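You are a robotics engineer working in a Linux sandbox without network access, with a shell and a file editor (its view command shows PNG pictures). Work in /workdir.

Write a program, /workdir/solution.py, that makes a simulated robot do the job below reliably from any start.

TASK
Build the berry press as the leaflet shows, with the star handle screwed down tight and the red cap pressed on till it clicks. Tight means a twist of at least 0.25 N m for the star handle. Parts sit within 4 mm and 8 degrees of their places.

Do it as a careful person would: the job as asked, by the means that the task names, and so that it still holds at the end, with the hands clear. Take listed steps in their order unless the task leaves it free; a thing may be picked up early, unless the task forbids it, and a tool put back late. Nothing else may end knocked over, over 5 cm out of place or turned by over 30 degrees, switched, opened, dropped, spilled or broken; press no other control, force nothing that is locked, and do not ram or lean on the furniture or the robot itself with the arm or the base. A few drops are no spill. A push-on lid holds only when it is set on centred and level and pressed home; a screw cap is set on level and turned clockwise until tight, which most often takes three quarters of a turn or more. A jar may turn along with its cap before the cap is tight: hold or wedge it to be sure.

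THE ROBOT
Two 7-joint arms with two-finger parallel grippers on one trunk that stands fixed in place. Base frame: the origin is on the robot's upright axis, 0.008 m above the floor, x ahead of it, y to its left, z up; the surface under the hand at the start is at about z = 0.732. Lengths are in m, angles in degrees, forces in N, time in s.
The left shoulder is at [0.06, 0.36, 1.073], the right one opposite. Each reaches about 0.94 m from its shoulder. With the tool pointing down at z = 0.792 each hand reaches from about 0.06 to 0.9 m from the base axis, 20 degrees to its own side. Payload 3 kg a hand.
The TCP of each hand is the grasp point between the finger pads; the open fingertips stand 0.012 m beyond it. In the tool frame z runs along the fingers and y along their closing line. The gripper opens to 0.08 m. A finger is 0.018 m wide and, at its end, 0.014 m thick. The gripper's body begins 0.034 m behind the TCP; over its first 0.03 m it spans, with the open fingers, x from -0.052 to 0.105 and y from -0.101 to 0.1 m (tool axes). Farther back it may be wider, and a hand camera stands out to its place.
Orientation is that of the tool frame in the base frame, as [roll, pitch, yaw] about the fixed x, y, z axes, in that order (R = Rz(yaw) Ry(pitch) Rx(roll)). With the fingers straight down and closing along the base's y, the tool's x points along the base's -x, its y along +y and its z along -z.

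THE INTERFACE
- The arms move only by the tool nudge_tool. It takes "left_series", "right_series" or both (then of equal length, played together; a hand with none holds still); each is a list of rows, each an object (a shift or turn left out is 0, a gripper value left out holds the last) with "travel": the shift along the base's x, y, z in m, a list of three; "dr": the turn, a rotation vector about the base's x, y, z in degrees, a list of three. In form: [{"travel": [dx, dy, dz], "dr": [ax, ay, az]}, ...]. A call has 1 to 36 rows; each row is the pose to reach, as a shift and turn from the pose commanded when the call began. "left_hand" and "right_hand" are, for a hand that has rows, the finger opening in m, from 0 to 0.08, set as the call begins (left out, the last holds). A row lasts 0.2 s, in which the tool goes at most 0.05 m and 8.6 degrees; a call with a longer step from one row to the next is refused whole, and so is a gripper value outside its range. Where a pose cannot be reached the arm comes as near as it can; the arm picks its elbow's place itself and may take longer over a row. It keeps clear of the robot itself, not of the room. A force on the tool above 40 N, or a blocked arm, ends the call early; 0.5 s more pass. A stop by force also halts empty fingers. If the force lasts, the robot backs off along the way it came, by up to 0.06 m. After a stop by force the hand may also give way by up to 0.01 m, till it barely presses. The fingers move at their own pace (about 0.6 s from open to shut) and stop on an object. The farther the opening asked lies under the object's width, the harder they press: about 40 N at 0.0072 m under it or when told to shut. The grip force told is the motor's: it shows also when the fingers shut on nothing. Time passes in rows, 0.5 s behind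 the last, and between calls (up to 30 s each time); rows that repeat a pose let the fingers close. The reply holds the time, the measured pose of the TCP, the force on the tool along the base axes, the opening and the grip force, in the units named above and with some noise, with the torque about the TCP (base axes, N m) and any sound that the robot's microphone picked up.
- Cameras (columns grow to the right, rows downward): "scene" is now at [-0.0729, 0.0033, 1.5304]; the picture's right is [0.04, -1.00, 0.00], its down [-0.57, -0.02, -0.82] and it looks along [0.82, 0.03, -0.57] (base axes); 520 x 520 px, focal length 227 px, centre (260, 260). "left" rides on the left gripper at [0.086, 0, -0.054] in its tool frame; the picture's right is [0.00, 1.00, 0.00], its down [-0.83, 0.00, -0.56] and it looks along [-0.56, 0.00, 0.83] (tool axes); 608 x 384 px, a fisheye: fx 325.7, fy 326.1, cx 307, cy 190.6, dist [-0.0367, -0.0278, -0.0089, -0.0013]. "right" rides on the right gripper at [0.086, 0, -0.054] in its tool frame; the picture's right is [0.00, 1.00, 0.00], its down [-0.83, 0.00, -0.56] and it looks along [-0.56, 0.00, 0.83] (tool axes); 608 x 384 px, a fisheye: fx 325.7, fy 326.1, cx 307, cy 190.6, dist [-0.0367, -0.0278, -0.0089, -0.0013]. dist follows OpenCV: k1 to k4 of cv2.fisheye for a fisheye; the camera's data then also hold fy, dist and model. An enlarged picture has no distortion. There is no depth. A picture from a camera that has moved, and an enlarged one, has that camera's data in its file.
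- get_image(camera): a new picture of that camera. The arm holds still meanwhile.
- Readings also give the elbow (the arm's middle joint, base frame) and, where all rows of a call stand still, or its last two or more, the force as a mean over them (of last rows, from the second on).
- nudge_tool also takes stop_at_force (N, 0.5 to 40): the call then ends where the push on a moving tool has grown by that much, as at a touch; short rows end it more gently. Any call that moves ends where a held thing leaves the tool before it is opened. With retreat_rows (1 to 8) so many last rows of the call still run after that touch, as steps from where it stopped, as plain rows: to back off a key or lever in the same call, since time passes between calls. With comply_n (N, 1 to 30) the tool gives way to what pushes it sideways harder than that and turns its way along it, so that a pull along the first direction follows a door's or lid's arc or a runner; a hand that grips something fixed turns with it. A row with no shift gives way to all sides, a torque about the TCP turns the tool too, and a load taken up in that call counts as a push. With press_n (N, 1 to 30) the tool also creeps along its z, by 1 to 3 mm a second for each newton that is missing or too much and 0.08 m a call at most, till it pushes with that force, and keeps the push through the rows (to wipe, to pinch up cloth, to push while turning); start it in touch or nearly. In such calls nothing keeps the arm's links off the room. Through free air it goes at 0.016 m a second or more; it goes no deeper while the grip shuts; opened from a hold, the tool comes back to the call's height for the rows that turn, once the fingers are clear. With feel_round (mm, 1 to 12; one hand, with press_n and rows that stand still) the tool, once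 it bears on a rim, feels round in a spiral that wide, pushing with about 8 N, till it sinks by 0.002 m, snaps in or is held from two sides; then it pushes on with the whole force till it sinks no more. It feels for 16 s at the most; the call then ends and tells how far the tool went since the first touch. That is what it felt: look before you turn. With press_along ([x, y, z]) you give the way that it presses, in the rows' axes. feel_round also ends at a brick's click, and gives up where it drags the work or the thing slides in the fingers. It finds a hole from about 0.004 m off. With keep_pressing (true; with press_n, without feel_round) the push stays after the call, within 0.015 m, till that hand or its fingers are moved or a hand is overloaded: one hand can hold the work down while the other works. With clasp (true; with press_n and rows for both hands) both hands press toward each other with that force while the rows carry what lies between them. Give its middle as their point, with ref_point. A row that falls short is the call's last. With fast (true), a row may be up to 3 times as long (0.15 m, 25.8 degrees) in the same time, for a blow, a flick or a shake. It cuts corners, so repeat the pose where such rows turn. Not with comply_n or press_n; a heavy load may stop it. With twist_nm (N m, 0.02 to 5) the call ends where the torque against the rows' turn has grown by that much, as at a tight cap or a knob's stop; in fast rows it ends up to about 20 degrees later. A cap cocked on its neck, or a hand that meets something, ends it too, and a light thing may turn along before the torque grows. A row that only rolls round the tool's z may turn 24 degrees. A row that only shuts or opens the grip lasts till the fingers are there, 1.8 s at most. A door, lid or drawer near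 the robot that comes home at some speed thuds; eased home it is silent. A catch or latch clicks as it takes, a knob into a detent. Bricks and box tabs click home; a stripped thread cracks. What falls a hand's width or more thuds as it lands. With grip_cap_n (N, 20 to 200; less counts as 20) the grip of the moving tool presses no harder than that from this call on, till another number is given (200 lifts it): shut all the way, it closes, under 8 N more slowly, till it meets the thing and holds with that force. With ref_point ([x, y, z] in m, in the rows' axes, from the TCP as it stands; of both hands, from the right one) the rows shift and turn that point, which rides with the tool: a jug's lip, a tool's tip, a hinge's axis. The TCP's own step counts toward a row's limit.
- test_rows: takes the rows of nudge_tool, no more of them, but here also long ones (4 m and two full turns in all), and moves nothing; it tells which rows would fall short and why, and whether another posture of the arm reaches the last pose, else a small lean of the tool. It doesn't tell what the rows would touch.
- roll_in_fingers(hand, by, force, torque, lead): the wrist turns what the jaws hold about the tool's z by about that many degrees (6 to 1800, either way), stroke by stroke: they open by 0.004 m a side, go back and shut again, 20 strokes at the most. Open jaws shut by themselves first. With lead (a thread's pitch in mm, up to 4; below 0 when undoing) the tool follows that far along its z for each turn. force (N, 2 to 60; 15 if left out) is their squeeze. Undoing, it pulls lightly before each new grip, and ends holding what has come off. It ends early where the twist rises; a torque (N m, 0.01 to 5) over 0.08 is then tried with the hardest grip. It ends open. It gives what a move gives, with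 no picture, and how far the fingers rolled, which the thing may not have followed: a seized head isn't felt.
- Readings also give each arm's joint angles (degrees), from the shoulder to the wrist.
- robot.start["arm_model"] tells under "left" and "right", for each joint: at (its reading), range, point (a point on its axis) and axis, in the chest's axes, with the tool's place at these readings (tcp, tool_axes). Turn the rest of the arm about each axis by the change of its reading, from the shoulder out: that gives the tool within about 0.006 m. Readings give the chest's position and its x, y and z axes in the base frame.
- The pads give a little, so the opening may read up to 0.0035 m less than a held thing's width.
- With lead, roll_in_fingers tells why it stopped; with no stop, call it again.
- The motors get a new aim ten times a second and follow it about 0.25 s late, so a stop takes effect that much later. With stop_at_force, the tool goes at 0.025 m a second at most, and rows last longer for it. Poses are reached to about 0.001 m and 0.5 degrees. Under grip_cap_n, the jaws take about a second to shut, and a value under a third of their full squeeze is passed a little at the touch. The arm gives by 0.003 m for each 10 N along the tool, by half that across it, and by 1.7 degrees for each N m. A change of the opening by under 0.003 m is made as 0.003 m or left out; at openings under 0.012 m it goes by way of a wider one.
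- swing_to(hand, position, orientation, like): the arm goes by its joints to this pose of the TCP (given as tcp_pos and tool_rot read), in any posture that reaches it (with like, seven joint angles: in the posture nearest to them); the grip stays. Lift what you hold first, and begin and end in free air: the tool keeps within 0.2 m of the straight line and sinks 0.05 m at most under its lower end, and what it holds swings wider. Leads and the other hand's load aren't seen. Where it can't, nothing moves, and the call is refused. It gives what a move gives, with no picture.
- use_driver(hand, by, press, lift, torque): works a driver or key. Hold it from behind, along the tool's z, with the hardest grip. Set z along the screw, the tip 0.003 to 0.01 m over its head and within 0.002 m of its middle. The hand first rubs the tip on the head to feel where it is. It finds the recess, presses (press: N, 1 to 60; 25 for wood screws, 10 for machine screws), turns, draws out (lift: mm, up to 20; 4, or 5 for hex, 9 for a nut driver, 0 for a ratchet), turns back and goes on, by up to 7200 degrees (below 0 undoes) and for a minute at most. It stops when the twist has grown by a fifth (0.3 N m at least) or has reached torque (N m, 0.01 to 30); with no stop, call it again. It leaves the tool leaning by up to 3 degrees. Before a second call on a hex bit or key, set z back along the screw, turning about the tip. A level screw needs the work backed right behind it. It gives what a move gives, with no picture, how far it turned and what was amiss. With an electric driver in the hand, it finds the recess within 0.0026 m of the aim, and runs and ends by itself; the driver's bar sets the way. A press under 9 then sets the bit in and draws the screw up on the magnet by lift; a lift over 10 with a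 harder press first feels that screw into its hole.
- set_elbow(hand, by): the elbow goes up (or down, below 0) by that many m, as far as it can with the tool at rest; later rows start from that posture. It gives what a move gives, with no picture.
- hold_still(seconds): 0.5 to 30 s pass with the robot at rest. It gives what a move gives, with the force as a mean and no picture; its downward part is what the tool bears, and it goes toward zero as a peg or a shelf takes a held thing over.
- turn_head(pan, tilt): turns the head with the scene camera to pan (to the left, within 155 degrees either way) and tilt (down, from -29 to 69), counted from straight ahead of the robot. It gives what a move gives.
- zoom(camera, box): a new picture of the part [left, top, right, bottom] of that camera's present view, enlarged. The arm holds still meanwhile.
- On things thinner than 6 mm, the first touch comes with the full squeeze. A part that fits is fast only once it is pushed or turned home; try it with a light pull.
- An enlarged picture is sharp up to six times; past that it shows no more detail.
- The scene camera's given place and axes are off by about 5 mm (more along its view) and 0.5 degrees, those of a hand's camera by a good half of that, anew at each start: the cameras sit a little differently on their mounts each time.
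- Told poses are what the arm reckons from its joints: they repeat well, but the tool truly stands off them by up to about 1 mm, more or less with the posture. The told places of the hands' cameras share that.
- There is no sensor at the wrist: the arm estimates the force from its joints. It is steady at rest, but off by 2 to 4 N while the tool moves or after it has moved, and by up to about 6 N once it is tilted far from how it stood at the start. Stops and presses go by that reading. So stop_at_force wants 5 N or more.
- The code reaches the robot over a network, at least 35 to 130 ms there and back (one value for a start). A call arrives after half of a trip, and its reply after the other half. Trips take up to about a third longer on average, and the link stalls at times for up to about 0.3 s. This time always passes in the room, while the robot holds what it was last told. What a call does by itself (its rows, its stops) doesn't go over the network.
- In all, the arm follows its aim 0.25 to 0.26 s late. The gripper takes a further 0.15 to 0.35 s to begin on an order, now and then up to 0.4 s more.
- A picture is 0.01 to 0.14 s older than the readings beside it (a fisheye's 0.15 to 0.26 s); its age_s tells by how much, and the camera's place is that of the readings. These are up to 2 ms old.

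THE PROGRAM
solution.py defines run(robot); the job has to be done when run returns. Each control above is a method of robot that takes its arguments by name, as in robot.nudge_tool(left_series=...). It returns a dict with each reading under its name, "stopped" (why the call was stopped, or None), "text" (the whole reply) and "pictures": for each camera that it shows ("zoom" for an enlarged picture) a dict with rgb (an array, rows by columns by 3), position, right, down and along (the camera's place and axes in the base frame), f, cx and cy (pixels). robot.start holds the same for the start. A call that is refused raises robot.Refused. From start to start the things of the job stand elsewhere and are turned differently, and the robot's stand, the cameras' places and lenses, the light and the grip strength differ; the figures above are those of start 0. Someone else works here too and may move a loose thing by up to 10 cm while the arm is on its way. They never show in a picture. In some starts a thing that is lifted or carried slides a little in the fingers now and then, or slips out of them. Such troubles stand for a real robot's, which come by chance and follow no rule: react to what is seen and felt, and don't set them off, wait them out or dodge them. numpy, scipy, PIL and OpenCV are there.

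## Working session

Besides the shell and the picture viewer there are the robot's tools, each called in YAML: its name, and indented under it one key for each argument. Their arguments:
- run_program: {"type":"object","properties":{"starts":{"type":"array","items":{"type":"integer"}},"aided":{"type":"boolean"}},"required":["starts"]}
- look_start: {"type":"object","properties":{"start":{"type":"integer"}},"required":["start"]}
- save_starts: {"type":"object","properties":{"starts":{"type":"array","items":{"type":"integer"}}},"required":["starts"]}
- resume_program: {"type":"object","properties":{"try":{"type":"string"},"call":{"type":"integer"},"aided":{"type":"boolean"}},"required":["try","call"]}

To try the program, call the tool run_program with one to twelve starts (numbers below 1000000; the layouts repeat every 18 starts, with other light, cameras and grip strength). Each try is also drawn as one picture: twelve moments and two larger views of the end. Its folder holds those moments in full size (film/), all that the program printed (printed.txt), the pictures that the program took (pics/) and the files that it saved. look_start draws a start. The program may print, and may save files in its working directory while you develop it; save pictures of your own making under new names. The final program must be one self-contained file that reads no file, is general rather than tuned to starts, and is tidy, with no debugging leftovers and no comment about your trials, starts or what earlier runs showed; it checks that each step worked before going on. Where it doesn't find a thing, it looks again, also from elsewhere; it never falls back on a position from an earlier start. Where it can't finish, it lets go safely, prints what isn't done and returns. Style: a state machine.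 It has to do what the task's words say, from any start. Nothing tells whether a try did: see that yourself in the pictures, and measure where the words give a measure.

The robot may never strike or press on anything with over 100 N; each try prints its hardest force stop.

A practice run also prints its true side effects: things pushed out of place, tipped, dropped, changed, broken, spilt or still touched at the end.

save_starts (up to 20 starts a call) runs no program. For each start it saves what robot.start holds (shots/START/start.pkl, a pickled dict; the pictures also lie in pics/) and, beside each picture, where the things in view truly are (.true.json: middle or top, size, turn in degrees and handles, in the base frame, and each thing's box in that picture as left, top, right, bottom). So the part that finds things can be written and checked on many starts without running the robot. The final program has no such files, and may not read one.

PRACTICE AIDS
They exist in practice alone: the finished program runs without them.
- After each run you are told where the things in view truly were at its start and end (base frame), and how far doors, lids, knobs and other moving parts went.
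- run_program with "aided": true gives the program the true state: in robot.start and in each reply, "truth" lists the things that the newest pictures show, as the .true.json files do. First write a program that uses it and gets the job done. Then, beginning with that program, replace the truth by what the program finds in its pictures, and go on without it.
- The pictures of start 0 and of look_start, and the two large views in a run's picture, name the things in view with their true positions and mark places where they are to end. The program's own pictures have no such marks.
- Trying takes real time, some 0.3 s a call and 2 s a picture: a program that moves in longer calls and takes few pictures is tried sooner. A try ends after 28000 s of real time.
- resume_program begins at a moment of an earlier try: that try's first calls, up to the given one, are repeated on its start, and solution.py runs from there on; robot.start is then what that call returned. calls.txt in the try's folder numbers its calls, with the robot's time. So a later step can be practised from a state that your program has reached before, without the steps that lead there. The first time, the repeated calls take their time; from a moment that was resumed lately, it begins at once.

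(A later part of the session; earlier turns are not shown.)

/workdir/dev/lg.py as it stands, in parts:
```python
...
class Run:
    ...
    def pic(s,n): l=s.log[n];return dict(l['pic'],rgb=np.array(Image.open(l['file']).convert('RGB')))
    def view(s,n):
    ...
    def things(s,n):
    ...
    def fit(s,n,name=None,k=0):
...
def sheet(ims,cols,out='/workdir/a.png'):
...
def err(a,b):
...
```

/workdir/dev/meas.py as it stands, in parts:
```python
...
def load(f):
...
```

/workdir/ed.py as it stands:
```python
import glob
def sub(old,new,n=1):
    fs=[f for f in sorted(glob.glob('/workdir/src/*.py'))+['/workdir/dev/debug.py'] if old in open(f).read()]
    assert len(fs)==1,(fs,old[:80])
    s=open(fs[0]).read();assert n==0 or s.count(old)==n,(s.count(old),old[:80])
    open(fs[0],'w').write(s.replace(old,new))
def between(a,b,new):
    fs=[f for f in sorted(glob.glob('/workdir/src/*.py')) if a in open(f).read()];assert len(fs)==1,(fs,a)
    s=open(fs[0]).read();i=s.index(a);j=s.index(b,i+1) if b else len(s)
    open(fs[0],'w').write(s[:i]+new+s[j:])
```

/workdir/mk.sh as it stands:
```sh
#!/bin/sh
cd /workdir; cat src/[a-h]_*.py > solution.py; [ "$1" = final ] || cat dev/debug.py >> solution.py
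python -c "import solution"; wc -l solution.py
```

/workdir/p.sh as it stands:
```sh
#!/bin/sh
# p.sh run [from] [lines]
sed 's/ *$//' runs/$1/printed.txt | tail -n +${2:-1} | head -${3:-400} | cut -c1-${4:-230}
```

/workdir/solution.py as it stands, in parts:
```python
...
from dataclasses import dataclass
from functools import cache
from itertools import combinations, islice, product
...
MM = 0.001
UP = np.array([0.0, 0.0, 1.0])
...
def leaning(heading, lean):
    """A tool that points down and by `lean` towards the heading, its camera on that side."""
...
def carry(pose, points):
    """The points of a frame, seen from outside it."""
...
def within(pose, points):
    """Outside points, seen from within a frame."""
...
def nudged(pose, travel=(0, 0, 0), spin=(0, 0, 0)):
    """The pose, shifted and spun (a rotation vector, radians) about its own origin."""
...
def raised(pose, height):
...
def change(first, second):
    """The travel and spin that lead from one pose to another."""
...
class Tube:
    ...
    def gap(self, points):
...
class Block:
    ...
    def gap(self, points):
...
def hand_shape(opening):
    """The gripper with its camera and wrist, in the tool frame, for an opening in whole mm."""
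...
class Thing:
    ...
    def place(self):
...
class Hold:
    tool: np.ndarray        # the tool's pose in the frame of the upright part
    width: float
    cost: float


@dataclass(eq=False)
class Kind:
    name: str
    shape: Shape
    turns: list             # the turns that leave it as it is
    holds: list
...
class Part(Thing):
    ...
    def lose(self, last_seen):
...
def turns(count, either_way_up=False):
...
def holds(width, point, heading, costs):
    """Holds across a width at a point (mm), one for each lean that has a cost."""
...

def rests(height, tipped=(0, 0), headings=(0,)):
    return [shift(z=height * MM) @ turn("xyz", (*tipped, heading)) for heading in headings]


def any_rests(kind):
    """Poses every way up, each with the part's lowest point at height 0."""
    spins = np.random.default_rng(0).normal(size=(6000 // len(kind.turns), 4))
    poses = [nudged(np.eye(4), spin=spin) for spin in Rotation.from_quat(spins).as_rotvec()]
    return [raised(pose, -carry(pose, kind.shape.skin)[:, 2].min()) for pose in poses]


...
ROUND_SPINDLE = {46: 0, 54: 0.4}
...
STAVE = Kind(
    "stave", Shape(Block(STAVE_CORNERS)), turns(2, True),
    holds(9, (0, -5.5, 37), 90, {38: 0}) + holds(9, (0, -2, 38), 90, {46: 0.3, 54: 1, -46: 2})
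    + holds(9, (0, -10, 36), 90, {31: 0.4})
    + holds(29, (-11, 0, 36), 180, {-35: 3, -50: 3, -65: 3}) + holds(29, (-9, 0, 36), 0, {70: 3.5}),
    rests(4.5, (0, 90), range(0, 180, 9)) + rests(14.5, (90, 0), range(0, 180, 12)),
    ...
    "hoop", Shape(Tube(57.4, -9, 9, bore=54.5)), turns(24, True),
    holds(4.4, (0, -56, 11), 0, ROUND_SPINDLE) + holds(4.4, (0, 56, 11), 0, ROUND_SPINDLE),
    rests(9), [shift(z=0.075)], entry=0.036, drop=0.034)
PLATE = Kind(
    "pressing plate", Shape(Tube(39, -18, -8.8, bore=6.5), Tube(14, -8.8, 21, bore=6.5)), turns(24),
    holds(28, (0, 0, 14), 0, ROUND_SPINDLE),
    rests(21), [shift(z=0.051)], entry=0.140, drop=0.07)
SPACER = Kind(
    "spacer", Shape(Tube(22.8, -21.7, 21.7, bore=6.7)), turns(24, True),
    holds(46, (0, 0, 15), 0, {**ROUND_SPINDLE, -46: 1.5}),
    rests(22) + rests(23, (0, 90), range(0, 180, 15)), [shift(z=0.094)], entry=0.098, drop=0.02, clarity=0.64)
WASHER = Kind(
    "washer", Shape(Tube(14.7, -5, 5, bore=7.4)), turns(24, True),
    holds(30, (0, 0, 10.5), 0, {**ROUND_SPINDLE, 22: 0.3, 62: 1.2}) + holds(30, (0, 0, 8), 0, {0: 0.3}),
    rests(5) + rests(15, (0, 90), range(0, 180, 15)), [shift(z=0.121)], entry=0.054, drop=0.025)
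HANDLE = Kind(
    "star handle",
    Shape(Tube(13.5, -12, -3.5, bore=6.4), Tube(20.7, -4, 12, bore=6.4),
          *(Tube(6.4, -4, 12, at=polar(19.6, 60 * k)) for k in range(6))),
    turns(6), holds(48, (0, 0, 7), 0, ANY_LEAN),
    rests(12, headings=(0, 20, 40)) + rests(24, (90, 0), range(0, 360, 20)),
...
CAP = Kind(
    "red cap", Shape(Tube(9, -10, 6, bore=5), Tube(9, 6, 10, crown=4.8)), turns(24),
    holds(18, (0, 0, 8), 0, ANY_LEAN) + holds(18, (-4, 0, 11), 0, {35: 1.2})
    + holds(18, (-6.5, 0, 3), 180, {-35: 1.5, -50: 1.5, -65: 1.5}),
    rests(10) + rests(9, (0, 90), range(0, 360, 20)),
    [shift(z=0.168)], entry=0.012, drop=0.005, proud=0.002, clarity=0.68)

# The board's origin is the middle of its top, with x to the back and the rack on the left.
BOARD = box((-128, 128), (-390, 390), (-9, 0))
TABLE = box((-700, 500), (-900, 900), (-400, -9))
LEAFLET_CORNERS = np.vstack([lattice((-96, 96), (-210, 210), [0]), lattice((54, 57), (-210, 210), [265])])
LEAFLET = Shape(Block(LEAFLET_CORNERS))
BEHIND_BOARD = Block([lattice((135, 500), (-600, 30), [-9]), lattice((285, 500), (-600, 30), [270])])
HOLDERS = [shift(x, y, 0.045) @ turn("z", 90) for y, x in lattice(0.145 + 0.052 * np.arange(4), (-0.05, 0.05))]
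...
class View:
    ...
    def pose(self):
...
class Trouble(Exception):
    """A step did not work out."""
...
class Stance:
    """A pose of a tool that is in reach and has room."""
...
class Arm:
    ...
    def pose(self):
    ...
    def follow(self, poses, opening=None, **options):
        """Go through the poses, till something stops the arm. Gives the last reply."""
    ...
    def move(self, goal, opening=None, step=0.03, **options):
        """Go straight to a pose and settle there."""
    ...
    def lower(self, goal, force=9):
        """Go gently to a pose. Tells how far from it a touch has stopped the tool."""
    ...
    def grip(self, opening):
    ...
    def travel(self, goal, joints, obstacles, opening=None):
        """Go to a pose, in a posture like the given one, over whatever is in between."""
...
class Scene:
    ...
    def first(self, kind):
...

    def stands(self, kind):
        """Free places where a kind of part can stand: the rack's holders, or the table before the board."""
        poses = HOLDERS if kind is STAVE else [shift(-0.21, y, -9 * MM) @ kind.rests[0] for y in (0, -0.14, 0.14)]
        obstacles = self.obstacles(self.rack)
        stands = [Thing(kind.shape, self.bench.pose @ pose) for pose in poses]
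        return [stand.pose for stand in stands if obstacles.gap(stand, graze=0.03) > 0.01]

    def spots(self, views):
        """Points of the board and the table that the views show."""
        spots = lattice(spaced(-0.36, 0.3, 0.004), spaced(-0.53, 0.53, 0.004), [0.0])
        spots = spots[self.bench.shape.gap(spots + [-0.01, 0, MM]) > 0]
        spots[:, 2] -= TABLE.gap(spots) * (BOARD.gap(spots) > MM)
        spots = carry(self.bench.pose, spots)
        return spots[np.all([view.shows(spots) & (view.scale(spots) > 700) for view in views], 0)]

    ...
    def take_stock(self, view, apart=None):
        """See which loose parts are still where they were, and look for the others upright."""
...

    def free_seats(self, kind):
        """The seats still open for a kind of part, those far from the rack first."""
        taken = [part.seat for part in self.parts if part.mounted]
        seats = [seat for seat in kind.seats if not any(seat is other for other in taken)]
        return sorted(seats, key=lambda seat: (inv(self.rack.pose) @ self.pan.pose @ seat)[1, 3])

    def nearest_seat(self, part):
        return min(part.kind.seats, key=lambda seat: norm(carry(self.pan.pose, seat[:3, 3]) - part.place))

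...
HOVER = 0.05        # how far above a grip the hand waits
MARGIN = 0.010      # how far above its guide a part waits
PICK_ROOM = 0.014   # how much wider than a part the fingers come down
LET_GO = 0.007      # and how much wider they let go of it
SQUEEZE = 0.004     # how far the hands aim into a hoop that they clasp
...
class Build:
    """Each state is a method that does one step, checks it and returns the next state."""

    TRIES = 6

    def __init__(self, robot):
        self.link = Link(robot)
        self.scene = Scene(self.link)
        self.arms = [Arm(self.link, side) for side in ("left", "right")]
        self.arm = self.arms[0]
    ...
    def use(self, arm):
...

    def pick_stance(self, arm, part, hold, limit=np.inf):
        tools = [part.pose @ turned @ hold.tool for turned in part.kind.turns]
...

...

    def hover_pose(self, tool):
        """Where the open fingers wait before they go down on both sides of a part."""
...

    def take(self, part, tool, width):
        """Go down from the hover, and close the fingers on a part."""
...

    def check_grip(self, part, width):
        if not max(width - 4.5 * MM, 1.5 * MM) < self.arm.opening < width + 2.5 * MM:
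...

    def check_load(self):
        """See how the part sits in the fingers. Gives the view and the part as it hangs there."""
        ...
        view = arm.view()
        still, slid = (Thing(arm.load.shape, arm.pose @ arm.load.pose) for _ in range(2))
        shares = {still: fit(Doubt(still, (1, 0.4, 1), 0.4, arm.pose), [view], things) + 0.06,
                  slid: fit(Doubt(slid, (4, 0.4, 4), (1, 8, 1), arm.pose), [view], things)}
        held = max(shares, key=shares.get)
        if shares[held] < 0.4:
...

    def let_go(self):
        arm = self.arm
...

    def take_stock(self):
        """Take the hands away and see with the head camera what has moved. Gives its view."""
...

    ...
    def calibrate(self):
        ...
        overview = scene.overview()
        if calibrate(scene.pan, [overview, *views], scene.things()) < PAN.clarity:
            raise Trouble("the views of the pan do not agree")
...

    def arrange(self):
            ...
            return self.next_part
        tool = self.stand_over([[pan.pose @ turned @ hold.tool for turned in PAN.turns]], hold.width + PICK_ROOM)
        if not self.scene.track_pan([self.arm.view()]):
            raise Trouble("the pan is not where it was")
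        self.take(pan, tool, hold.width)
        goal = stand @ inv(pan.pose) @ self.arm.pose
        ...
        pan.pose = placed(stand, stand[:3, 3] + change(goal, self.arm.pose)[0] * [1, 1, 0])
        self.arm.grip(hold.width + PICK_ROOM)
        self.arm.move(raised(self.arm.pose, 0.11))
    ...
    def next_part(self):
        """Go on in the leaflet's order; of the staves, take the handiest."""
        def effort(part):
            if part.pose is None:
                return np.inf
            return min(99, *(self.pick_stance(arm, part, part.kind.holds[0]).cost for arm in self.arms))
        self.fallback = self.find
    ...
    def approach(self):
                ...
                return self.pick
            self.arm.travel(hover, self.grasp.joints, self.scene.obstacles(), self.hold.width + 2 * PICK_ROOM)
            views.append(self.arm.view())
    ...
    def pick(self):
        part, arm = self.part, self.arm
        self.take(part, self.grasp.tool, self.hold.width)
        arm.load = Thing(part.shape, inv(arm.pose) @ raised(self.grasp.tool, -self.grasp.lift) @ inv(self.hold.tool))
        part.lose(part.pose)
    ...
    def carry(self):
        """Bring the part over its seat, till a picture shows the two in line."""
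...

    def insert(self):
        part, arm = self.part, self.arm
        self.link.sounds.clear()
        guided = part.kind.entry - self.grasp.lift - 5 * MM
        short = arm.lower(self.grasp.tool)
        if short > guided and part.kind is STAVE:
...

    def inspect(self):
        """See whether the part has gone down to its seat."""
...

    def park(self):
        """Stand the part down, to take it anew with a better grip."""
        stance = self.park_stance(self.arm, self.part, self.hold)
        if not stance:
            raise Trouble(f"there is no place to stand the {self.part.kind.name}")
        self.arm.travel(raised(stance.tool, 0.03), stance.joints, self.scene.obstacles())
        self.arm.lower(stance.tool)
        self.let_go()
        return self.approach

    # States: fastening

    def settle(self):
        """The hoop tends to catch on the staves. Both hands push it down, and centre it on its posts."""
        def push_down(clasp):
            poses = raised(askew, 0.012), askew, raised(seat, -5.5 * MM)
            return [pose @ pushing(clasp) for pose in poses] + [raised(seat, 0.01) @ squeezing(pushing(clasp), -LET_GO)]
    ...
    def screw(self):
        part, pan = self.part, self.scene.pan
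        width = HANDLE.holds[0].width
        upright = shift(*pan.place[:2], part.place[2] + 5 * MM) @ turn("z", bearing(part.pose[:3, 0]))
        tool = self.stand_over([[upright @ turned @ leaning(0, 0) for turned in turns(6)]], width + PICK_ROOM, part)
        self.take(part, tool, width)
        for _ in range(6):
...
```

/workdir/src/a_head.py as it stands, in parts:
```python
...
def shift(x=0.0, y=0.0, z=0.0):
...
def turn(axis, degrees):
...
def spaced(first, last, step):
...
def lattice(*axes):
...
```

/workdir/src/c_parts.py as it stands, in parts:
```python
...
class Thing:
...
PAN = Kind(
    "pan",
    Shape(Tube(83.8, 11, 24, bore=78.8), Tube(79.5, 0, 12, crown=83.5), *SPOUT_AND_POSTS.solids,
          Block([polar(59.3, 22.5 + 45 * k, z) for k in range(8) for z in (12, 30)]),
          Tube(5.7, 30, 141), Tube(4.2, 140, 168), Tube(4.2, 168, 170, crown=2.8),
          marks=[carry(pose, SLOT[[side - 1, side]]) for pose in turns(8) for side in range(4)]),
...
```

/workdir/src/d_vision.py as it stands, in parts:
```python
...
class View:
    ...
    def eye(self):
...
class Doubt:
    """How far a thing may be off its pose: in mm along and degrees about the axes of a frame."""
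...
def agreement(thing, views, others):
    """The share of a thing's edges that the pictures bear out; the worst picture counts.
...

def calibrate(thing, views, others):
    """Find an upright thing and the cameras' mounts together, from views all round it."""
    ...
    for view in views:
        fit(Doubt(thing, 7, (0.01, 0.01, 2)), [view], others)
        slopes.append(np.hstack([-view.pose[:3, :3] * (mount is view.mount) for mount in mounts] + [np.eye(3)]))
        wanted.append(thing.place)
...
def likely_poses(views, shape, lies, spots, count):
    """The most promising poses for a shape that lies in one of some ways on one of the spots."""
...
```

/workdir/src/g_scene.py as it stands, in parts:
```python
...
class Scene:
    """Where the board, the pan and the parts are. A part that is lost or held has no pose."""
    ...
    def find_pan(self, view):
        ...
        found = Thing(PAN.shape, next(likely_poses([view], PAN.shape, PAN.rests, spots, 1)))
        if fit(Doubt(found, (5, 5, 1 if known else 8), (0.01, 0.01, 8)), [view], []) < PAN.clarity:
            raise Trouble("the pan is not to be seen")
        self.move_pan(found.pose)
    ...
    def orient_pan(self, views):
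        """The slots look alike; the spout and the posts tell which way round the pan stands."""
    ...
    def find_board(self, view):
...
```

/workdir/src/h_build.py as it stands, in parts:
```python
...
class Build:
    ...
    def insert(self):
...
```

View /workdir/a.png

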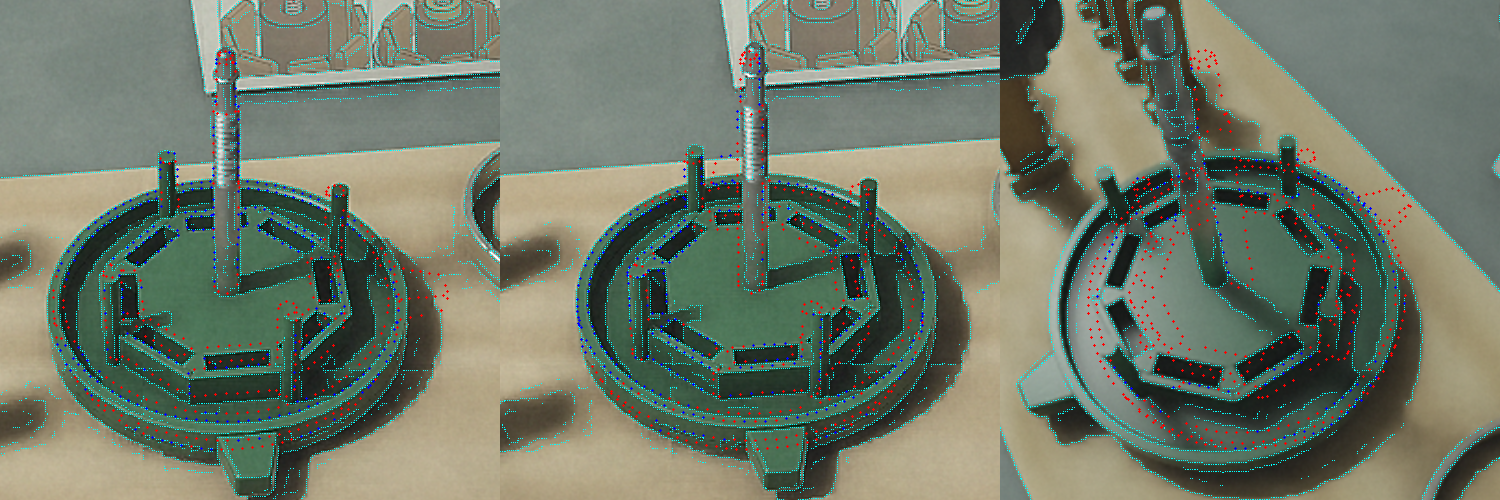

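```bash
cd /workdir; ./p.sh 036_start184 86 48 170 | grep -v ' fit pan' | awk 'NR<14 || NR>32'; echo; ./p.sh 036_start190 82 48 170 | grep -v ' fit pan' | awk 'NR<14 || NR>33'; export OMP_NUM_THREADS=1 OPENBLAS_NUM_THREADS=1; python - <<'E' 2>&1 | cut -c1-200 | tail -40
import sys;sys.path.insert(0,'dev')
from lg import *
ims=[]
for r in '036_start184','036_start190':
    R=Run(r);f=[f for f in R.fits if f['state']=='find' and len(f['views'])==2][-1]
    ims+=[R.pic(n)['rgb'][::-1,::-1] for n in f['views']]
    print([x for x in R.log[f['n']]['truth'] if 'stave' in x['name'] and x['tilt']>20])
sheet(ims,2)
E
```

```text
      #189 fit stave v2 q0.88 moved [0.1 0.4 0.1] [ 0.4 -0.  -0.4] tilt 1/0 err [0.3 0.4 0.3]
305.6 # 189 PICK stave l [  23   34  -12  114   14    2 -182] w 0.0365 cpu 37 cost 0.51 lift 0 hold 4
      #194 fit stave v1 q0.93 moved [-0.4  0.4 -0.1] [-0.1 -0.1  0.2] tilt 1/1 err [-0.1 -0.7 -0.1]
      #194 fit stave v1 q0.90 moved [-0.7  0.2 -0. ] [-0.1 -0.2  0.6] tilt 1/1 err [-0.2 -0.6 -0.3]
314.3 # 194 CARRY stave l [  21   36  -10  114   11    0 -181] w 0.009 cpu 37
    316.1 # 196 nudge_tool ['stopped in row 4 (left hand): the held thing left the tool'] [0.7485, 0.2416, 0.9682] [2.1, 0.1, -2.2] 0.0
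carry: the left hand did not arrive: stopped in row 4 (left hand): the held thing left the tool; the commanded pose is now the measured one
316.1 # 196 RECOVER stave l [  29   24  -18  115   11   12 -176] w 0.0 cpu 38
319.6 # 198 FIND stave l [  30   19  -21  114    7   17 -174] w 0.006 cpu 38
      #216 fit stave v2 q0.83 moved [ 1.   2.9 -2.9] [ 6.  -3.2 -4.1] tilt 90/90 err [ 0.7 -0.3  0.9]
      #216 fit stave v2 q0.60 moved [ 2.5  2.6 -5.6] [25.3 -3.4 -1.8] tilt 93/90 err [-1.8 -0.4  1.6]
343.6 # 216 APPROACH stave l [ 54  34 -31 107 -57  48 -58] w 0.0799 cpu 61
      #219 fit stave v1 q0.93 moved [0.9 1.  0.1] [ 0.  -0.  -0.5] tilt 0/0 err [ 0.6 -0.  -0.6]
      #257 fit stave v1 q0.90 moved [-0.6 -0.4 -0.3] [ 0.4 -0.7 -0. ] tilt 1/0 err [ 0.3  0.3 -0.1]
439.0 # 258 INSERT stave l [21 47 -6 79 32 75 44] w 0.009 cpu 66 cost 0.54 lift 1 hold -1
445.3 # 261 INSPECT stave l [21 44 -6 79 31 77 45] w 0.016 cpu 66
      #267 fit stave v2 q0.87 moved [ 0.3 -0.2  0. ] [ 0.1 -0.1 -0.4] tilt 0/0 err [-0.4  0.4  0.3]
      misfit [0.2 0.5 0.3] | 0 -0 0 0 -0 0 -0
450.0 # 267 APPROACH stave l [ 26  45 -11  75  30  68  65] w 0.0799 cpu 67
approach: there is no way to take the stave
450.0 # 267 RECOVER stave l [ 26  45 -11  75  30  68  65] w 0.0799 cpu 67
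453.6 # 269 FIND stave l [ 26  42 -12  73  29  72  67] w 0.0799 cpu 67
      #287 fit stave v2 q0.63 moved [-1.1  0.3  0.1] [ 2.2 -1.1  0.4] tilt 89/90 err [-0.3 -0.   1.1]
      #287 fit stave v2 q0.63 moved [-0.3 -0.6 -2.9] [-10.1   0.1  -2.7] tilt 89/90 err [-0.4  0.1  1.5]
      #287 fit stave v2 q0.64 moved [-0.3 -0.9 -5.5] [27.7 -1.4 -2.1] tilt 91/90 err [-0.4 -0.2  1.7]

      #184 fit stave v2 q0.83 moved [0.  0.2 0.3] [ 0.5 -0.2  0.4] tilt 1/0 err [-0.5 -0.4  0.2]
298.6 # 184 PICK stave l [  19   28   -2  119  -64    8 -104] w 0.0367 cpu 40 cost 0.66 lift 0 hold 4
      #189 fit stave v1 q0.92 moved [-0.   0.7  0.1] [-0.1 -0.1  0.1] tilt 1/1 err [-0.2 -1.3  0.3]
      #189 fit stave v1 q0.92 moved [-0.1  0.6  0.2] [-0.1 -0.2  0.4] tilt 1/1 err [-0.2 -1.2  0.2]
307.6 # 189 CARRY stave l [ 21  30  -4 118 -67   7 -99] w 0.009 cpu 40
    314.7 # 191 nudge_tool ['heard: thud', 'stopped in row 30 (left hand): the held thing left the tool'] [0.5681, -0.0338, 0.963] [-0.2, -1.2, -2.1] 0.0
carry: the left hand did not arrive: stopped in row 30 (left hand): the held thing left the tool; the commanded pose is now the measured one
314.7 # 191 RECOVER stave l [ 30  23   4 104  20  56  36] w 0.0 cpu 40
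317.9 # 193 FIND stave l [ 30  20   4 101  19  61  38] w 0.0059 cpu 40
    325.7 # 205 set_elbow [] [0.4196, -0.4995, 1.07] [2.2, -0.5, 2.5] 0.08
      #212 fit stave v2 q0.79 moved [-0.4  0.8 -0.4] [4.6 1.9 4.4] tilt 90/90 err [ 0.4 -0.2 -0.4]
      #212 fit stave v2 q0.77 moved [-0.3  0.8  1.7] [12.3  1.5  3.3] tilt 89/90 err [ 0.5 -0.2 -0.7]
341.2 # 212 APPROACH stave r [  0  17  12 127  72  55  44] w 0.08 cpu 67
      #251 fit stave v1 q0.88 moved [ 0.   0.1 -0.2] [-0.1 -0.1 -0. ] tilt 0/0 err [ 0.2 -0.2  1.7]
431.1 # 252 INSERT stave r [ 29  29   7 114 -62  46 -55] w 0.009 cpu 72 cost 0.56 lift 1 hold -1
437.6 # 255 INSPECT stave r [ 28  26   8 115 -60  48 -58] w 0.016 cpu 72
      #261 fit stave v2 q0.86 moved [ 0.3  0.1 -0. ] [-0.2 -0.2  0.1] tilt 0/0 err [ 0.3 -0.5  0.5]
      misfit [0.3 0.3 0.2] | 0 0 0 -0 -0 0 -0
442.4 # 261 APPROACH stave r [ 31  32  11 104 -56  55 -60] w 0.08 cpu 73
approach: there is no way to take the stave
442.4 # 261 RECOVER stave r [ 31  32  11 104 -56  55 -60] w 0.08 cpu 74
446.4 # 263 FIND stave r [ 31  27  12 104 -53  58 -64] w 0.08 cpu 74
      #281 fit stave v2 q0.79 moved [0.2 0.1 0.2] [0.7 1.  0.1] tilt 90/90 err [ 0.7 -0.  -0.2]
      #281 fit stave v2 q0.79 moved [-0.1  0.8 -0.1] [4.6 2.9 4.4] tilt 89/90 err [ 0.7 -0.1 -0. ]
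[{'name': 'oak stave', 'centre': [0.804, 0.216, 0.751], 'size': [0.009, 0.029, 0.09], 'yaw': 142.0, 'tilt': 90, 'foot_top_z': [0.747, 0.756]}]
[{'name': 'oak stave', 'centre': [0.595, 0.0, 0.753], 'size': [0.009, 0.029, 0.09], 'yaw': -84.0, 'tilt': 90, 'foot_top_z': [0.742, 0.764]}]
```

View /workdir/a.png

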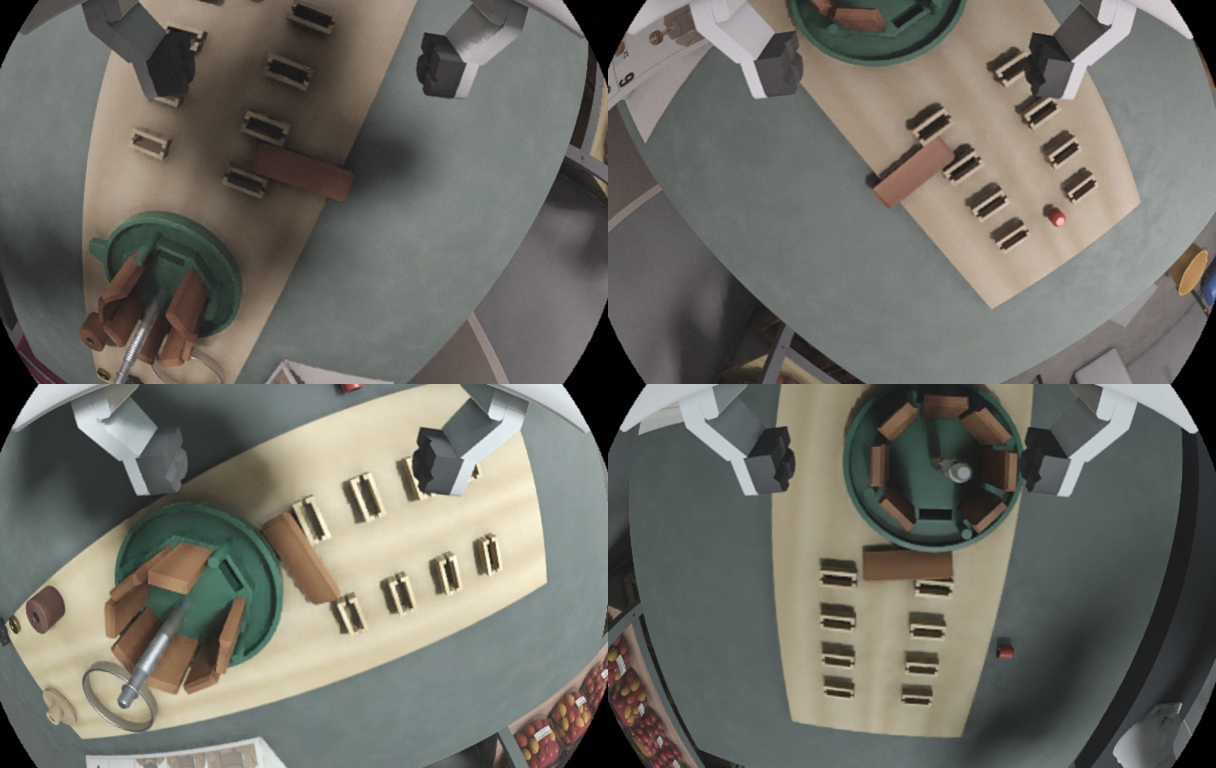

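```bash
cd /workdir; export OMP_NUM_THREADS=1 OPENBLAS_NUM_THREADS=1; cp -r src /tmp/src_036; python - <<'E'
from ed import *
# calibration
sub('''def calibrate(thing, views, others):''','''def locate(thing, view, others):
    """Fit an upright thing that may be some centimetres off its place, in any direction."""
    thing.pose = next(likely_poses([view], thing.shape, [thing.pose], lattice(*[spaced(-0.05, 0.05, 0.005)] * 3), 1))
    return fit(Doubt(thing, 7, (0.01, 0.01, 3)), [view], others)


def calibrate(thing, views, others):''')
sub('''        fit(Doubt(thing, 7, (0.01, 0.01, 2)), [view], others)
''','''        locate(thing, view, others)
''')
sub('''        if fit(Doubt(found, (5, 5, 1 if known else 8), (0.01, 0.01, 8)), [view], []) < PAN.clarity:
''','''        share = fit(Doubt(found, (5, 5, 1), (0.01, 0.01, 8)), [view], [])
        if (share if known else locate(found, view, [])) < PAN.clarity:
''')
E
cat > dev/cal.py <<'E'
import sys;sys.path.insert(0,'dev')
from lg import *
for r in sys.argv[1:]:
    R=Run(r);t0=time.time()
    hv=[n for n,l in R.log.items() if l['state']=='calibrate' and l['cam']!='scene']
    P=[x for x in R.log[hv[0]]['truth'] if 'pan' in x['name']][0];pan=shift(*P['centre'])@turn('z',P['yaw'])@shift(0,.012,-.085)
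    o=[max(n for n,l in R.log.items() if l['state']==s and 'zoom' in l['file']) for s in('survey','calibrate')]
    S=Scene(None);M={c:Thing(None,np.eye(4)) for c in('left','right')};M['scene']=S.mount
    def V(n): v=R.view(n);v.mount=M[R.log[n]['cam']];return v
    v=V(o[0]);S.find_pan(v);s=f"{r} head {agreement(S.pan,[v],[]):.2f} {err(S.pan.pose,pan)[[0,1,2,5]]}";S.find_board(v)
    vs=[V(o[1])]+[V(n) for n in hv];q=calibrate(S.pan,vs,S.things());S.orient_pan(vs[1:]);S.find_board(vs[0])
    T=np.array([x['centre'] for l in R.log.values() if l['state']=='calibrate' for x in l['truth'] or [] if 'stave' in x['name']])
    e=[(p.place-T[norm(T-p.place,axis=1).argmin()])*1000 for p in S.parts[:8]]
    print(s,f'cal {q:.2f}',err(S.pan.pose,pan)[[0,1,2,5]],'staves',np.mean(e,0).round(1),np.abs(e).max().round(1),'head mount',err(S.mount.pose,np.eye(4))[:3],round(time.time()-t0),flush=True)
E
python dev/cal.py 036_start181 036_start182 036_start183 036_start184 036_start185 2>&1 | cut -c1-200 | tail -8 & python dev/cal.py 036_start190 035_start108 035_start118 035_start119 035_start120 2>&1 | cut -c1-200 | tail -8; wait; ls runs | tr '\n' ' '
```

```text
036_start181 head 0.84 [ 7.4 -8.2 10.9 -0.1] cal 0.80 [-0.7 -0.2 -0.8  0.4] staves [-1.4 -0.8 -0.8] 1.5 head mount [-7.7 13.9  9.9] 11
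036_start182 head 0.87 [10.4  0.3  2.9  0.2] cal 0.85 [-0.7 -0.6 -1.2  0.1] staves [-0.3 -0.1 -1.1] 1.1 head mount [ 1.5 10.  -4.2] 12
036_start183 head 0.85 [ 6.6 12.8 -1.4  1. ] cal 0.81 [-0.3  0.5 -0.2  0.5] staves [-1.6  1.3 -0.2] 2.2 head mount [11.1  4.8 -5. ] 12
036_start184 head 0.85 [  6.1   3.8 -10.   -0. ] cal 0.84 [ 0.2 -0.  -0.6 -0.4] staves [-1.   0.5 -0.6] 1.7 head mount [  3.6  -4.2 -18. ] 12
036_start185 head 0.92 [ 9.4 -3.6  1.6 -0.3] cal 0.77 [ 0.4  0.2  0.2 -0.1] staves [ 1.7 -0.7  0.2] 2.6 head mount [-1.9  8.  -7.5] 12
036_start190 head 0.90 [-4.5  0.1 -3.3  0.4] cal 0.85 [ 0.6  0.  -0.4  0.2] staves [ 0.5 -0.7 -0.4] 0.9 head mount [-0.4 -5.  -3.8] 11
035_start108 head 0.89 [-1.9 -2.7  4.4  0.2] cal 0.80 [-0.5 -0.5 -0.3 -0. ] staves [-1.2 -0.7 -0.3] 1.7 head mount [-2.3  3.   3.6] 12
035_start118 head 0.87 [-3.5  3.3  0.7  0.2] cal 0.87 [-0.6  0.3 -0.9  0.2] staves [ 1.   0.7 -0.9] 1.2 head mount [ 2.9 -0.9  1.1] 12
035_start119 head 0.85 [-8.   2.2  4.1  0.6] cal 0.83 [-0.7  0.3 -0.1  0.6] staves [-1.2  0.1 -0.2] 1.8 head mount [ 1.5 -2.9  5.3] 12
035_start120 head 0.85 [-1.3  5.  -4.7 -0.2] cal 0.85 [-0.  -0.5 -0.4  0. ] staves [ 2.   0.3 -0.4] 2.9 head mount [ 5.5 -3.8 -4.4] 12
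002_start0 003_start0 005_start0 008_start0 009_start3 010_start3 011_start3 012_start3 013_start1 013_start2 014_start10 014_start12 014_start13 014_start14 014_start2 014_start4 014_start47 014_start5 014_start6 014_start7 014_start8 014_start9 015_start0 015_start1 015_start2 015_start3 015_start5 015_start7 016_start0 016_start3 017_start0 017_start1 017_start2 017_start3 017_start5 017_start7 018_start0 018_start1 018_start3 018_start5 019_start5 020_start3 021_start3 022_start3 023_start3 024_start3 025_start3 026_start3 027_start3 028_start108 028_start118 028_start119 028_start120 029_start108 030_start108 031_start108 032_start118 033_start118 034_start118 035_start108 035_start118 035_start119 035_start120 036_start181 036_start182 036_start183 036_start184 036_start185 036_start190 
```

```bash
cd /workdir; export OMP_NUM_THREADS=1 OPENBLAS_NUM_THREADS=1; cat src/e_kin.py; python - <<'E'
from ed import *
sub('''[overview, *views], scene.things()) < PAN.clarity:''','''[overview, *views], scene.things()) < PAN.clarity + 0.12:''')
# holds
sub('''    width: float
    cost: float

''','''    width: float
    cost: float
    room: float = 0.014     # how much wider than the part the fingers come down

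    @property
    def opening(self):
        return self.width + self.room

''')
sub('''def rests(height''','''def spare_holds(shape, widths, heights):
    """Fingertip holds from all round, for a part that has fallen: across each heading's width, at each height."""
    spares = [Hold(shift(z=height * MM) @ leaning(heading, lean) @ shift(z=-8 * MM), width * MM,
                   6 + abs(heading) / 30 + abs(abs(lean) - 50) / 100 + rank / 4, 7 * MM)
              for (heading, width), (rank, height), lean
              in product(widths.items(), enumerate(heights), range(-170, 180, 20))]
    return [hold for hold in spares if hand_shape(round(hold.opening / MM)).gap(within(hold.tool, shape.skin)).min() > MM]


def rests(height''')
sub('''def any_rests(kind):
    """Poses every way up, each with the part's lowest point at height 0."""
    spins = np.random.default_rng(0).normal(size=(6000 // len(kind.turns), 4))
    poses = [nudged(np.eye(4), spin=spin) for spin in Rotation.from_quat(spins).as_rotvec()]
    return [raised(pose, -carry(pose, kind.shape.skin)[:, 2].min()) for pose in poses]
''','''def grounded(shape, pose):
    """A pose, raised till the shape's lowest point is at height 0."""
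    return raised(pose, -carry(pose, shape.skin)[:, 2].min())


def any_rests(kind):
    spins = Rotation.from_quat(np.random.default_rng(0).normal(size=(6000 // len(kind.turns), 4)))
    return [grounded(kind.shape, nudged(np.eye(4), spin=spin)) for spin in spins.as_rotvec()]
''')
sub('''clarity=0.68)
''','''clarity=0.68)
STAVE.holds += spare_holds(STAVE.shape, {0: 29, 16: 30, -16: 30, 32: 29, -32: 29, 90: 9}, (18, 0, 36))
PLATE.holds += spare_holds(PLATE.shape, {0: 28}, [10])
SPACER.holds += spare_holds(SPACER.shape, {0: 46}, (0, 12))
WASHER.holds += spare_holds(WASHER.shape, {0: 30}, [0])
HANDLE.holds += spare_holds(HANDLE.shape, {0: 48, 30: 52}, [4])
CAP.holds += spare_holds(CAP.shape, {0: 18}, [0])
''')
sub('''    holds(4.4, (0, -56, 11), 0, ROUND_SPINDLE) + holds(4.4, (0, 56, 11), 0, ROUND_SPINDLE),''',
'''    [hold for side in (-56, 56) for hold in holds(4.4, (0, side, 11), 0, {**ROUND_SPINDLE, 20: 6, -20: 6})],''')
# scene
between('''    def stands(self, kind):''','''    def spots(self''','''    def align_rack(self, part):
        """A stave that was measured in its holder tells more exactly where the rack is."""
        off = min((part.place - carry(self.rack.pose, holder[:3, 3]) for holder in HOLDERS), key=norm)
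        if norm(off) < 5 * MM:
            self.rack.pose = nudged(self.rack.pose, off / 2)

    def stands(self, kind):
        """Free places to put a part down, in groups: upright, tipped so that it falls upright, and lying.

        A stave only stands in the rack. All else goes on the table before the board.
        """
        obstacles = self.obstacles(self.rack)
        for tilt in (0, -90) if kind is STAVE else (0, 25, -90):
            poses = [shift(-0.21, y, -9 * MM) @ grounded(kind.shape, turn("yz", (tilt, heading)))
                     for y, heading in product((0, -0.14, 0.14), (-45, 45))]
            stands = [Thing(kind.shape, self.rack.pose @ pose) for pose in (poses if tilt or kind is not STAVE else HOLDERS)]
            yield [stand.pose for stand in stands if obstacles.gap(stand, graze=0.03) > 0.01]

''')
between('''    def free_seats(self, kind):''','''    def nearest_seat''','''    def free_seats(self, part):
        """The seats for a part in which no other one was seen, those far from the rack first."""
        others = [Thing(other.shape, other.last_seen if other.pose is None else other.pose)
                  for other in self.parts if other.kind is part.kind and other is not part]
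        seats = [seat for seat in part.kind.seats
                 if all(other.gap(carry(self.pan.pose @ seat, 0.7 * part.shape.skin)).min() > 2 * MM for other in others)]
        return sorted(seats, key=lambda seat: (inv(self.rack.pose) @ self.pan.pose @ seat)[1, 3])

''')
# build
sub('PICK_ROOM = 0.014   # how much wider than a part the fingers come down\nLET_GO = 0.007      # and how much wider they let go of it','LET_GO = 0.007      # how much wider than a part the fingers let go of it')
sub('TRIES = 6','TRIES = 10')
between('''    def pick_stance(self''','''    def hover_pose''','''    def pick_stance(self, arm, part, hold):
        tools = [part.pose @ turned @ hold.tool for turned in part.kind.turns]
        return arm.stance(tools, hold.opening, self.scene.obstacles(part), MM * np.arange(4), HOVER)

    def put_stance(self, arm, part, hold, limit=np.inf):
        """The stance in which a part gets to the first free seat that its hold allows."""
        kind, obstacles = part.kind, self.scene.obstacles(part)
        for seat in self.scene.free_seats(part):
            tools = [self.scene.pan.pose @ seat @ turned @ hold.tool for turned in kind.turns]
            stance = arm.stance(tools, hold.width + LET_GO, obstacles, spaced(kind.proud + MM, kind.drop, 1.5 * MM),
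                                kind.entry + MARGIN, limit)
            if stance:
                return stance
        return Stance()

    def park_stance(self, stands, arm, part, hold, limit=np.inf):
        """The stance in which a part is put down on one of some stands, to be taken anew."""
        tools = [stand @ turned @ hold.tool for stand in stands for turned in part.kind.turns]
        return arm.stance(tools, hold.width + LET_GO, self.scene.obstacles(part), MM * np.arange(1, 9), HOVER, limit)

    def choose(self, part):
        """The arm, hold and grasp that get a part to its seat most easily, or else to a handier place."""
        grasps = cache(lambda arm, hold: self.pick_stance(arm, part, hold))
        for goal_stance in self.put_stance, *(partial(self.park_stance, some) for some in self.scene.stands(part.kind)):
            least, choice = np.inf, None
            for hold, arm in product(sorted(part.kind.holds, key=lambda hold: hold.cost), self.arms):
                cost = hold.cost + 0.7 * (arm is not self.arm)
                if cost < least:
                    cost += grasps(arm, hold).cost
                if cost < least:
                    cost += goal_stance(arm, part, hold, least - cost).cost
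                if cost < least:
                    least, choice = cost, (arm, hold, grasps(arm, hold))
            if choice:
                return choice
        return None

    def plan(self, part):
        choice = self.choose(part)
        if not choice:
            part.lose(part.pose)
            raise Trouble(f"there is no way to take the {part.kind.name}")
        arm, self.hold, self.grasp = choice
        self.use(arm)

''')
sub('from functools import cache','from functools import cache, partial')
between('''    def take(self, part''','''    def check_grip''','''    def take(self, part, tool, hold):
        """Go down from the hover, and close the fingers on a part."""
        self.arm.move(nudged(tool, 0.6 * change(tool, self.hover_pose(tool))[0]), hold.opening)
        if self.arm.lower(tool) > 3 * MM:
            raise Trouble(f"the hand met something on its way to the {part.kind.name}")
        self.arm.grip(0)
        self.check_grip(part, hold.width)

''')
sub('''for turned in PAN.turns]], hold.width + PICK_ROOM)''','''for turned in PAN.turns]], hold.opening)''')
sub('self.take(pan, tool, hold.width)','self.take(pan, tool, hold)')
sub('self.arm.grip(hold.width + PICK_ROOM)','self.arm.grip(hold.opening)')
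sub('self.hold.width + 2 * PICK_ROOM)','self.hold.width + 0.028)')
sub('''        self.take(part, self.grasp.tool, self.hold.width)
''','''        self.scene.align_rack(part)
        self.take(part, self.grasp.tool, self.hold)
''')
sub('''        part, pan = self.part, self.scene.pan
        width = HANDLE.holds[0].width
''','''        part, pan, hold = self.part, self.scene.pan, HANDLE.holds[0]
''')
sub('''turns(6)]], width + PICK_ROOM, part)
        self.take(part, tool, width)''','''turns(6)]], hold.opening, part)
        self.take(part, tool, hold)''')
sub('''        still, slid = (Thing(arm.load.shape, arm.pose @ arm.load.pose) for _ in range(2))
''','''        still, slid, swung = (Thing(arm.load.shape, arm.pose @ arm.load.pose) for _ in range(3))
''')
sub('''(1, 8, 1), arm.pose), [view], things)}
''','''(1, 8, 1), arm.pose), [view], things),
                  swung: fit(Doubt(swung, (5, 1, 5), 14, arm.pose), [view], things) - 0.12}
''')
sub('''        """Go on in the leaflet's order; of the staves, take the handiest."""
        def effort(part):
            if part.pose is None:
                return np.inf
''','''        """Go on in the leaflet's order. Of the staves, take one that has fallen, or else the handiest."""
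        def effort(part):
            if part.pose is None or part.kind is not STAVE:
                return np.inf
            if abs(part.pose[2, 2]) < 0.97:
                return 0 if self.choose(part) else 100
''')
between('''    def insert(self):''','''    def inspect(self''','''    def insert(self):
        self.set_down(self.grasp, self.part.kind.entry)
        return self.inspect

''')
between('''    def let_go(self):''','''    def take_stock(self):''','''    def set_down(self, stance, entry):
        """Lower the part and let go of it, if it gets down to where it is guided."""
        part, arm = self.part, self.arm
        self.link.sounds.clear()
        guided = entry - stance.lift - 5 * MM
        short = arm.lower(stance.tool)
        if short > guided and part.kind is STAVE:
            arm.follow([arm.pose] * 2, press_n=8, feel_round=5, press_along=(-UP).tolist())
            short = arm.pose[2, 3] - stance.tool[2, 3]
        elif guided > short > 3 * MM:
            short = arm.lower(stance.tool, 12)
        self.check_grip(part, self.hold.width)
        if short > max(guided, 1.5 * MM):
            arm.move(raised(arm.pose, MARGIN))
            raise Trouble(f"the {part.kind.name} caught on its way down")
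        part.pose, arm.load = arm.pose @ arm.load.pose, None
        arm.grip(self.hold.width + LET_GO)
        arm.move(raised(arm.pose, HOVER), step=0.012)

''')
between('''    def park(self):''','''    # States: fastening''','''    def park(self):
        """Put the part down, to take it anew with a better grip."""
        part, arm = self.part, self.arm
        for stands in self.scene.stands(part.kind):
            stance = self.park_stance(stands, arm, part, self.hold)
            if stance:
                arm.travel(raised(stance.tool, 0.03), stance.joints, self.scene.obstacles())
                stand = stance.tool @ arm.load.pose
                self.check_load()
                stance.tool = stand @ self.hold.tool
                self.set_down(stance, STAVE.entry - 3 * MM)
                part.lose(part.pose)
                raise Trouble(f"the {part.kind.name} needs another grip")
        raise Trouble(f"there is no place to put the {part.kind.name} down")

''')
E
grep -n 'PICK_ROOM\|let_go\|stand_over' src/*.py; ./mk.sh; python -c "
import solution as s
print([len(k.holds) for k in (s.STAVE,s.HOOP,s.PLATE,s.SPACER,s.WASHER,s.HANDLE,s.CAP)])"
```

```text
# ---------------------------------------------------------------- kinematics

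class Linkage:
    """One arm's joints, for many postures at once. Angles are in radians here.

    The ranges are narrowed to postures with the elbow well bent and the wrist not flipped.
    """

    SEEDS = np.radians([[0, 30, 0, 90, 0, 60, 0], [0, 40, 0, 130, 0, -25, 0]])

    def __init__(self, model, chest):
        self.rest = np.radians(model["at"])
        self.low, self.high = np.radians(model["range"]).T
        self.low[3:6] = np.radians([44, -125, -30])
        self.high[4] = np.radians(125)
        self.points = carry(chest, model["point"])
        self.axes = unit(np.array(model["axis"]) @ chest[:3, :3].T)
        self.tool = shift(*model["tcp"])
        self.tool[:3, :3] = Rotation.from_matrix(np.array(model["tool_axes"]).T).as_matrix()
        self.tool = chest @ self.tool
        self.shoulder = self.points[0]

    def forward(self, joints):
        """The tool's poses, and a point on each joint's axis with that axis."""
        frame = np.tile(np.eye(4), (len(joints), 1, 1))
        points, axes = [], []
        for point, axis, turned in zip(self.points, self.axes, (joints - self.rest).T):
            points.append(frame[:, :3, :3] @ point + frame[:, :3, 3])
            axes.append(frame[:, :3, :3] @ axis)
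            step = np.tile(np.eye(4), (len(joints), 1, 1))
            step[:, :3, :3] = Rotation.from_rotvec(turned[:, None] * axis).as_matrix()
            step[:, :3, 3] = point - step[:, :3, :3] @ point
            frame = frame @ step
        return frame @ self.tool, np.stack(points, 1), np.stack(axes, 1)

    def solve(self, poses, near=None):
        """Postures for the poses, and their strain (infinite where out of reach)."""
        seeds = self.SEEDS if near is None else near[None]
        joints = np.tile(seeds, (len(poses), 1))
        poses = np.repeat(poses, len(seeds), 0)
        if near is None:
            joints[:, 0] = np.radians(bearing((poses[:, :3, 3] - self.shoulder).T)) * self.axes[0, 2]
        middle, half = (self.high + self.low) / 2, (self.high - self.low) / 2
        for count in range(32):
            tool, points, axes = self.forward(joints)
            miss = np.hstack([(poses - tool)[:, :3, 3], 0.3 * (poses - tool)[:, :3, 2]])
            slope = np.concatenate([np.cross(axes, tool[:, None, :3, 3] - points),
                                    0.3 * np.cross(axes, tool[:, None, :3, 2])], 2)
            ease = -0.2 * ((joints - middle) / half) ** 5 - joints * [0, 0, 0.3, 0, 0, 0, 0]
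            ease *= (count < 24) * np.array([1, 1, 1, 1, 1, 1, 0])
            wanted = miss - np.einsum("nji,nj->ni", slope, ease)
            square = slope.transpose(0, 2, 1) @ slope + np.eye(6) * (1e-2 if count < 8 else 1e-4)
            step = ease + (slope @ np.linalg.solve(square, wanted[..., None]))[..., 0]
            step /= np.maximum(1, abs(step).max(1, keepdims=True) / 0.4)
            joints = np.clip(joints + step, self.low, self.high)
        tool, _, axes = self.forward(joints)
        have, want = tool[:, :3, 0], poses[:, :3, 0]
        joints[:, 6] += np.arctan2((np.cross(have, want) * axes[:, 6]).sum(1), (have * want).sum(1))
        joints[:, 6] -= 2 * np.pi * np.round((joints[:, 6] - (middle if near is None else near)[6]) / (2 * np.pi))
        room = np.degrees(np.minimum(joints - self.low, self.high - joints))
        strain = 2 * np.exp(-room / 14).sum(1) + 0.3 * joints[:, 2] ** 2 + 0.2 * joints[:, 4] ** 2
        strain[(norm(miss, axis=1) > MM) | (room[:, 6] < 6)] = np.inf
        better = np.arange(0, len(poses), len(seeds)) + strain.reshape(-1, len(seeds)).argmin(1)
        return joints[better], strain[better]

    def forearm(self, joints):
        """The centres of balls of FOREARM_RADIUS that cover the forearm in one posture."""
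        _, (points,), (axes,) = self.forward(joints[None])
        back, inward = unit(points[3] - points[5]), axes[5] * self.axes[0, 2]
        return points[5] + lattice((0, 0.07, 0.14, 0.21), (0, 0.065)) @ np.stack([back, inward])


src/h_build.py:199:    def stand_over(self, choices, opening, *touched):
src/h_build.py:306:        tool = self.stand_over([[pan.pose @ turned @ hold.tool for turned in PAN.turns]], hold.opening)
src/h_build.py:461:        tool = self.stand_over([[upright @ turned @ leaning(0, 0) for turned in turns(6)]], hold.opening, part)
src/h_build.py:478:        tool = self.stand_over([[top @ turned @ leaning(0, 0) for turned in turns(12)]], 0, part, pan)
1738 solution.py
[232, 8, 12, 39, 23, 40, 26]
```

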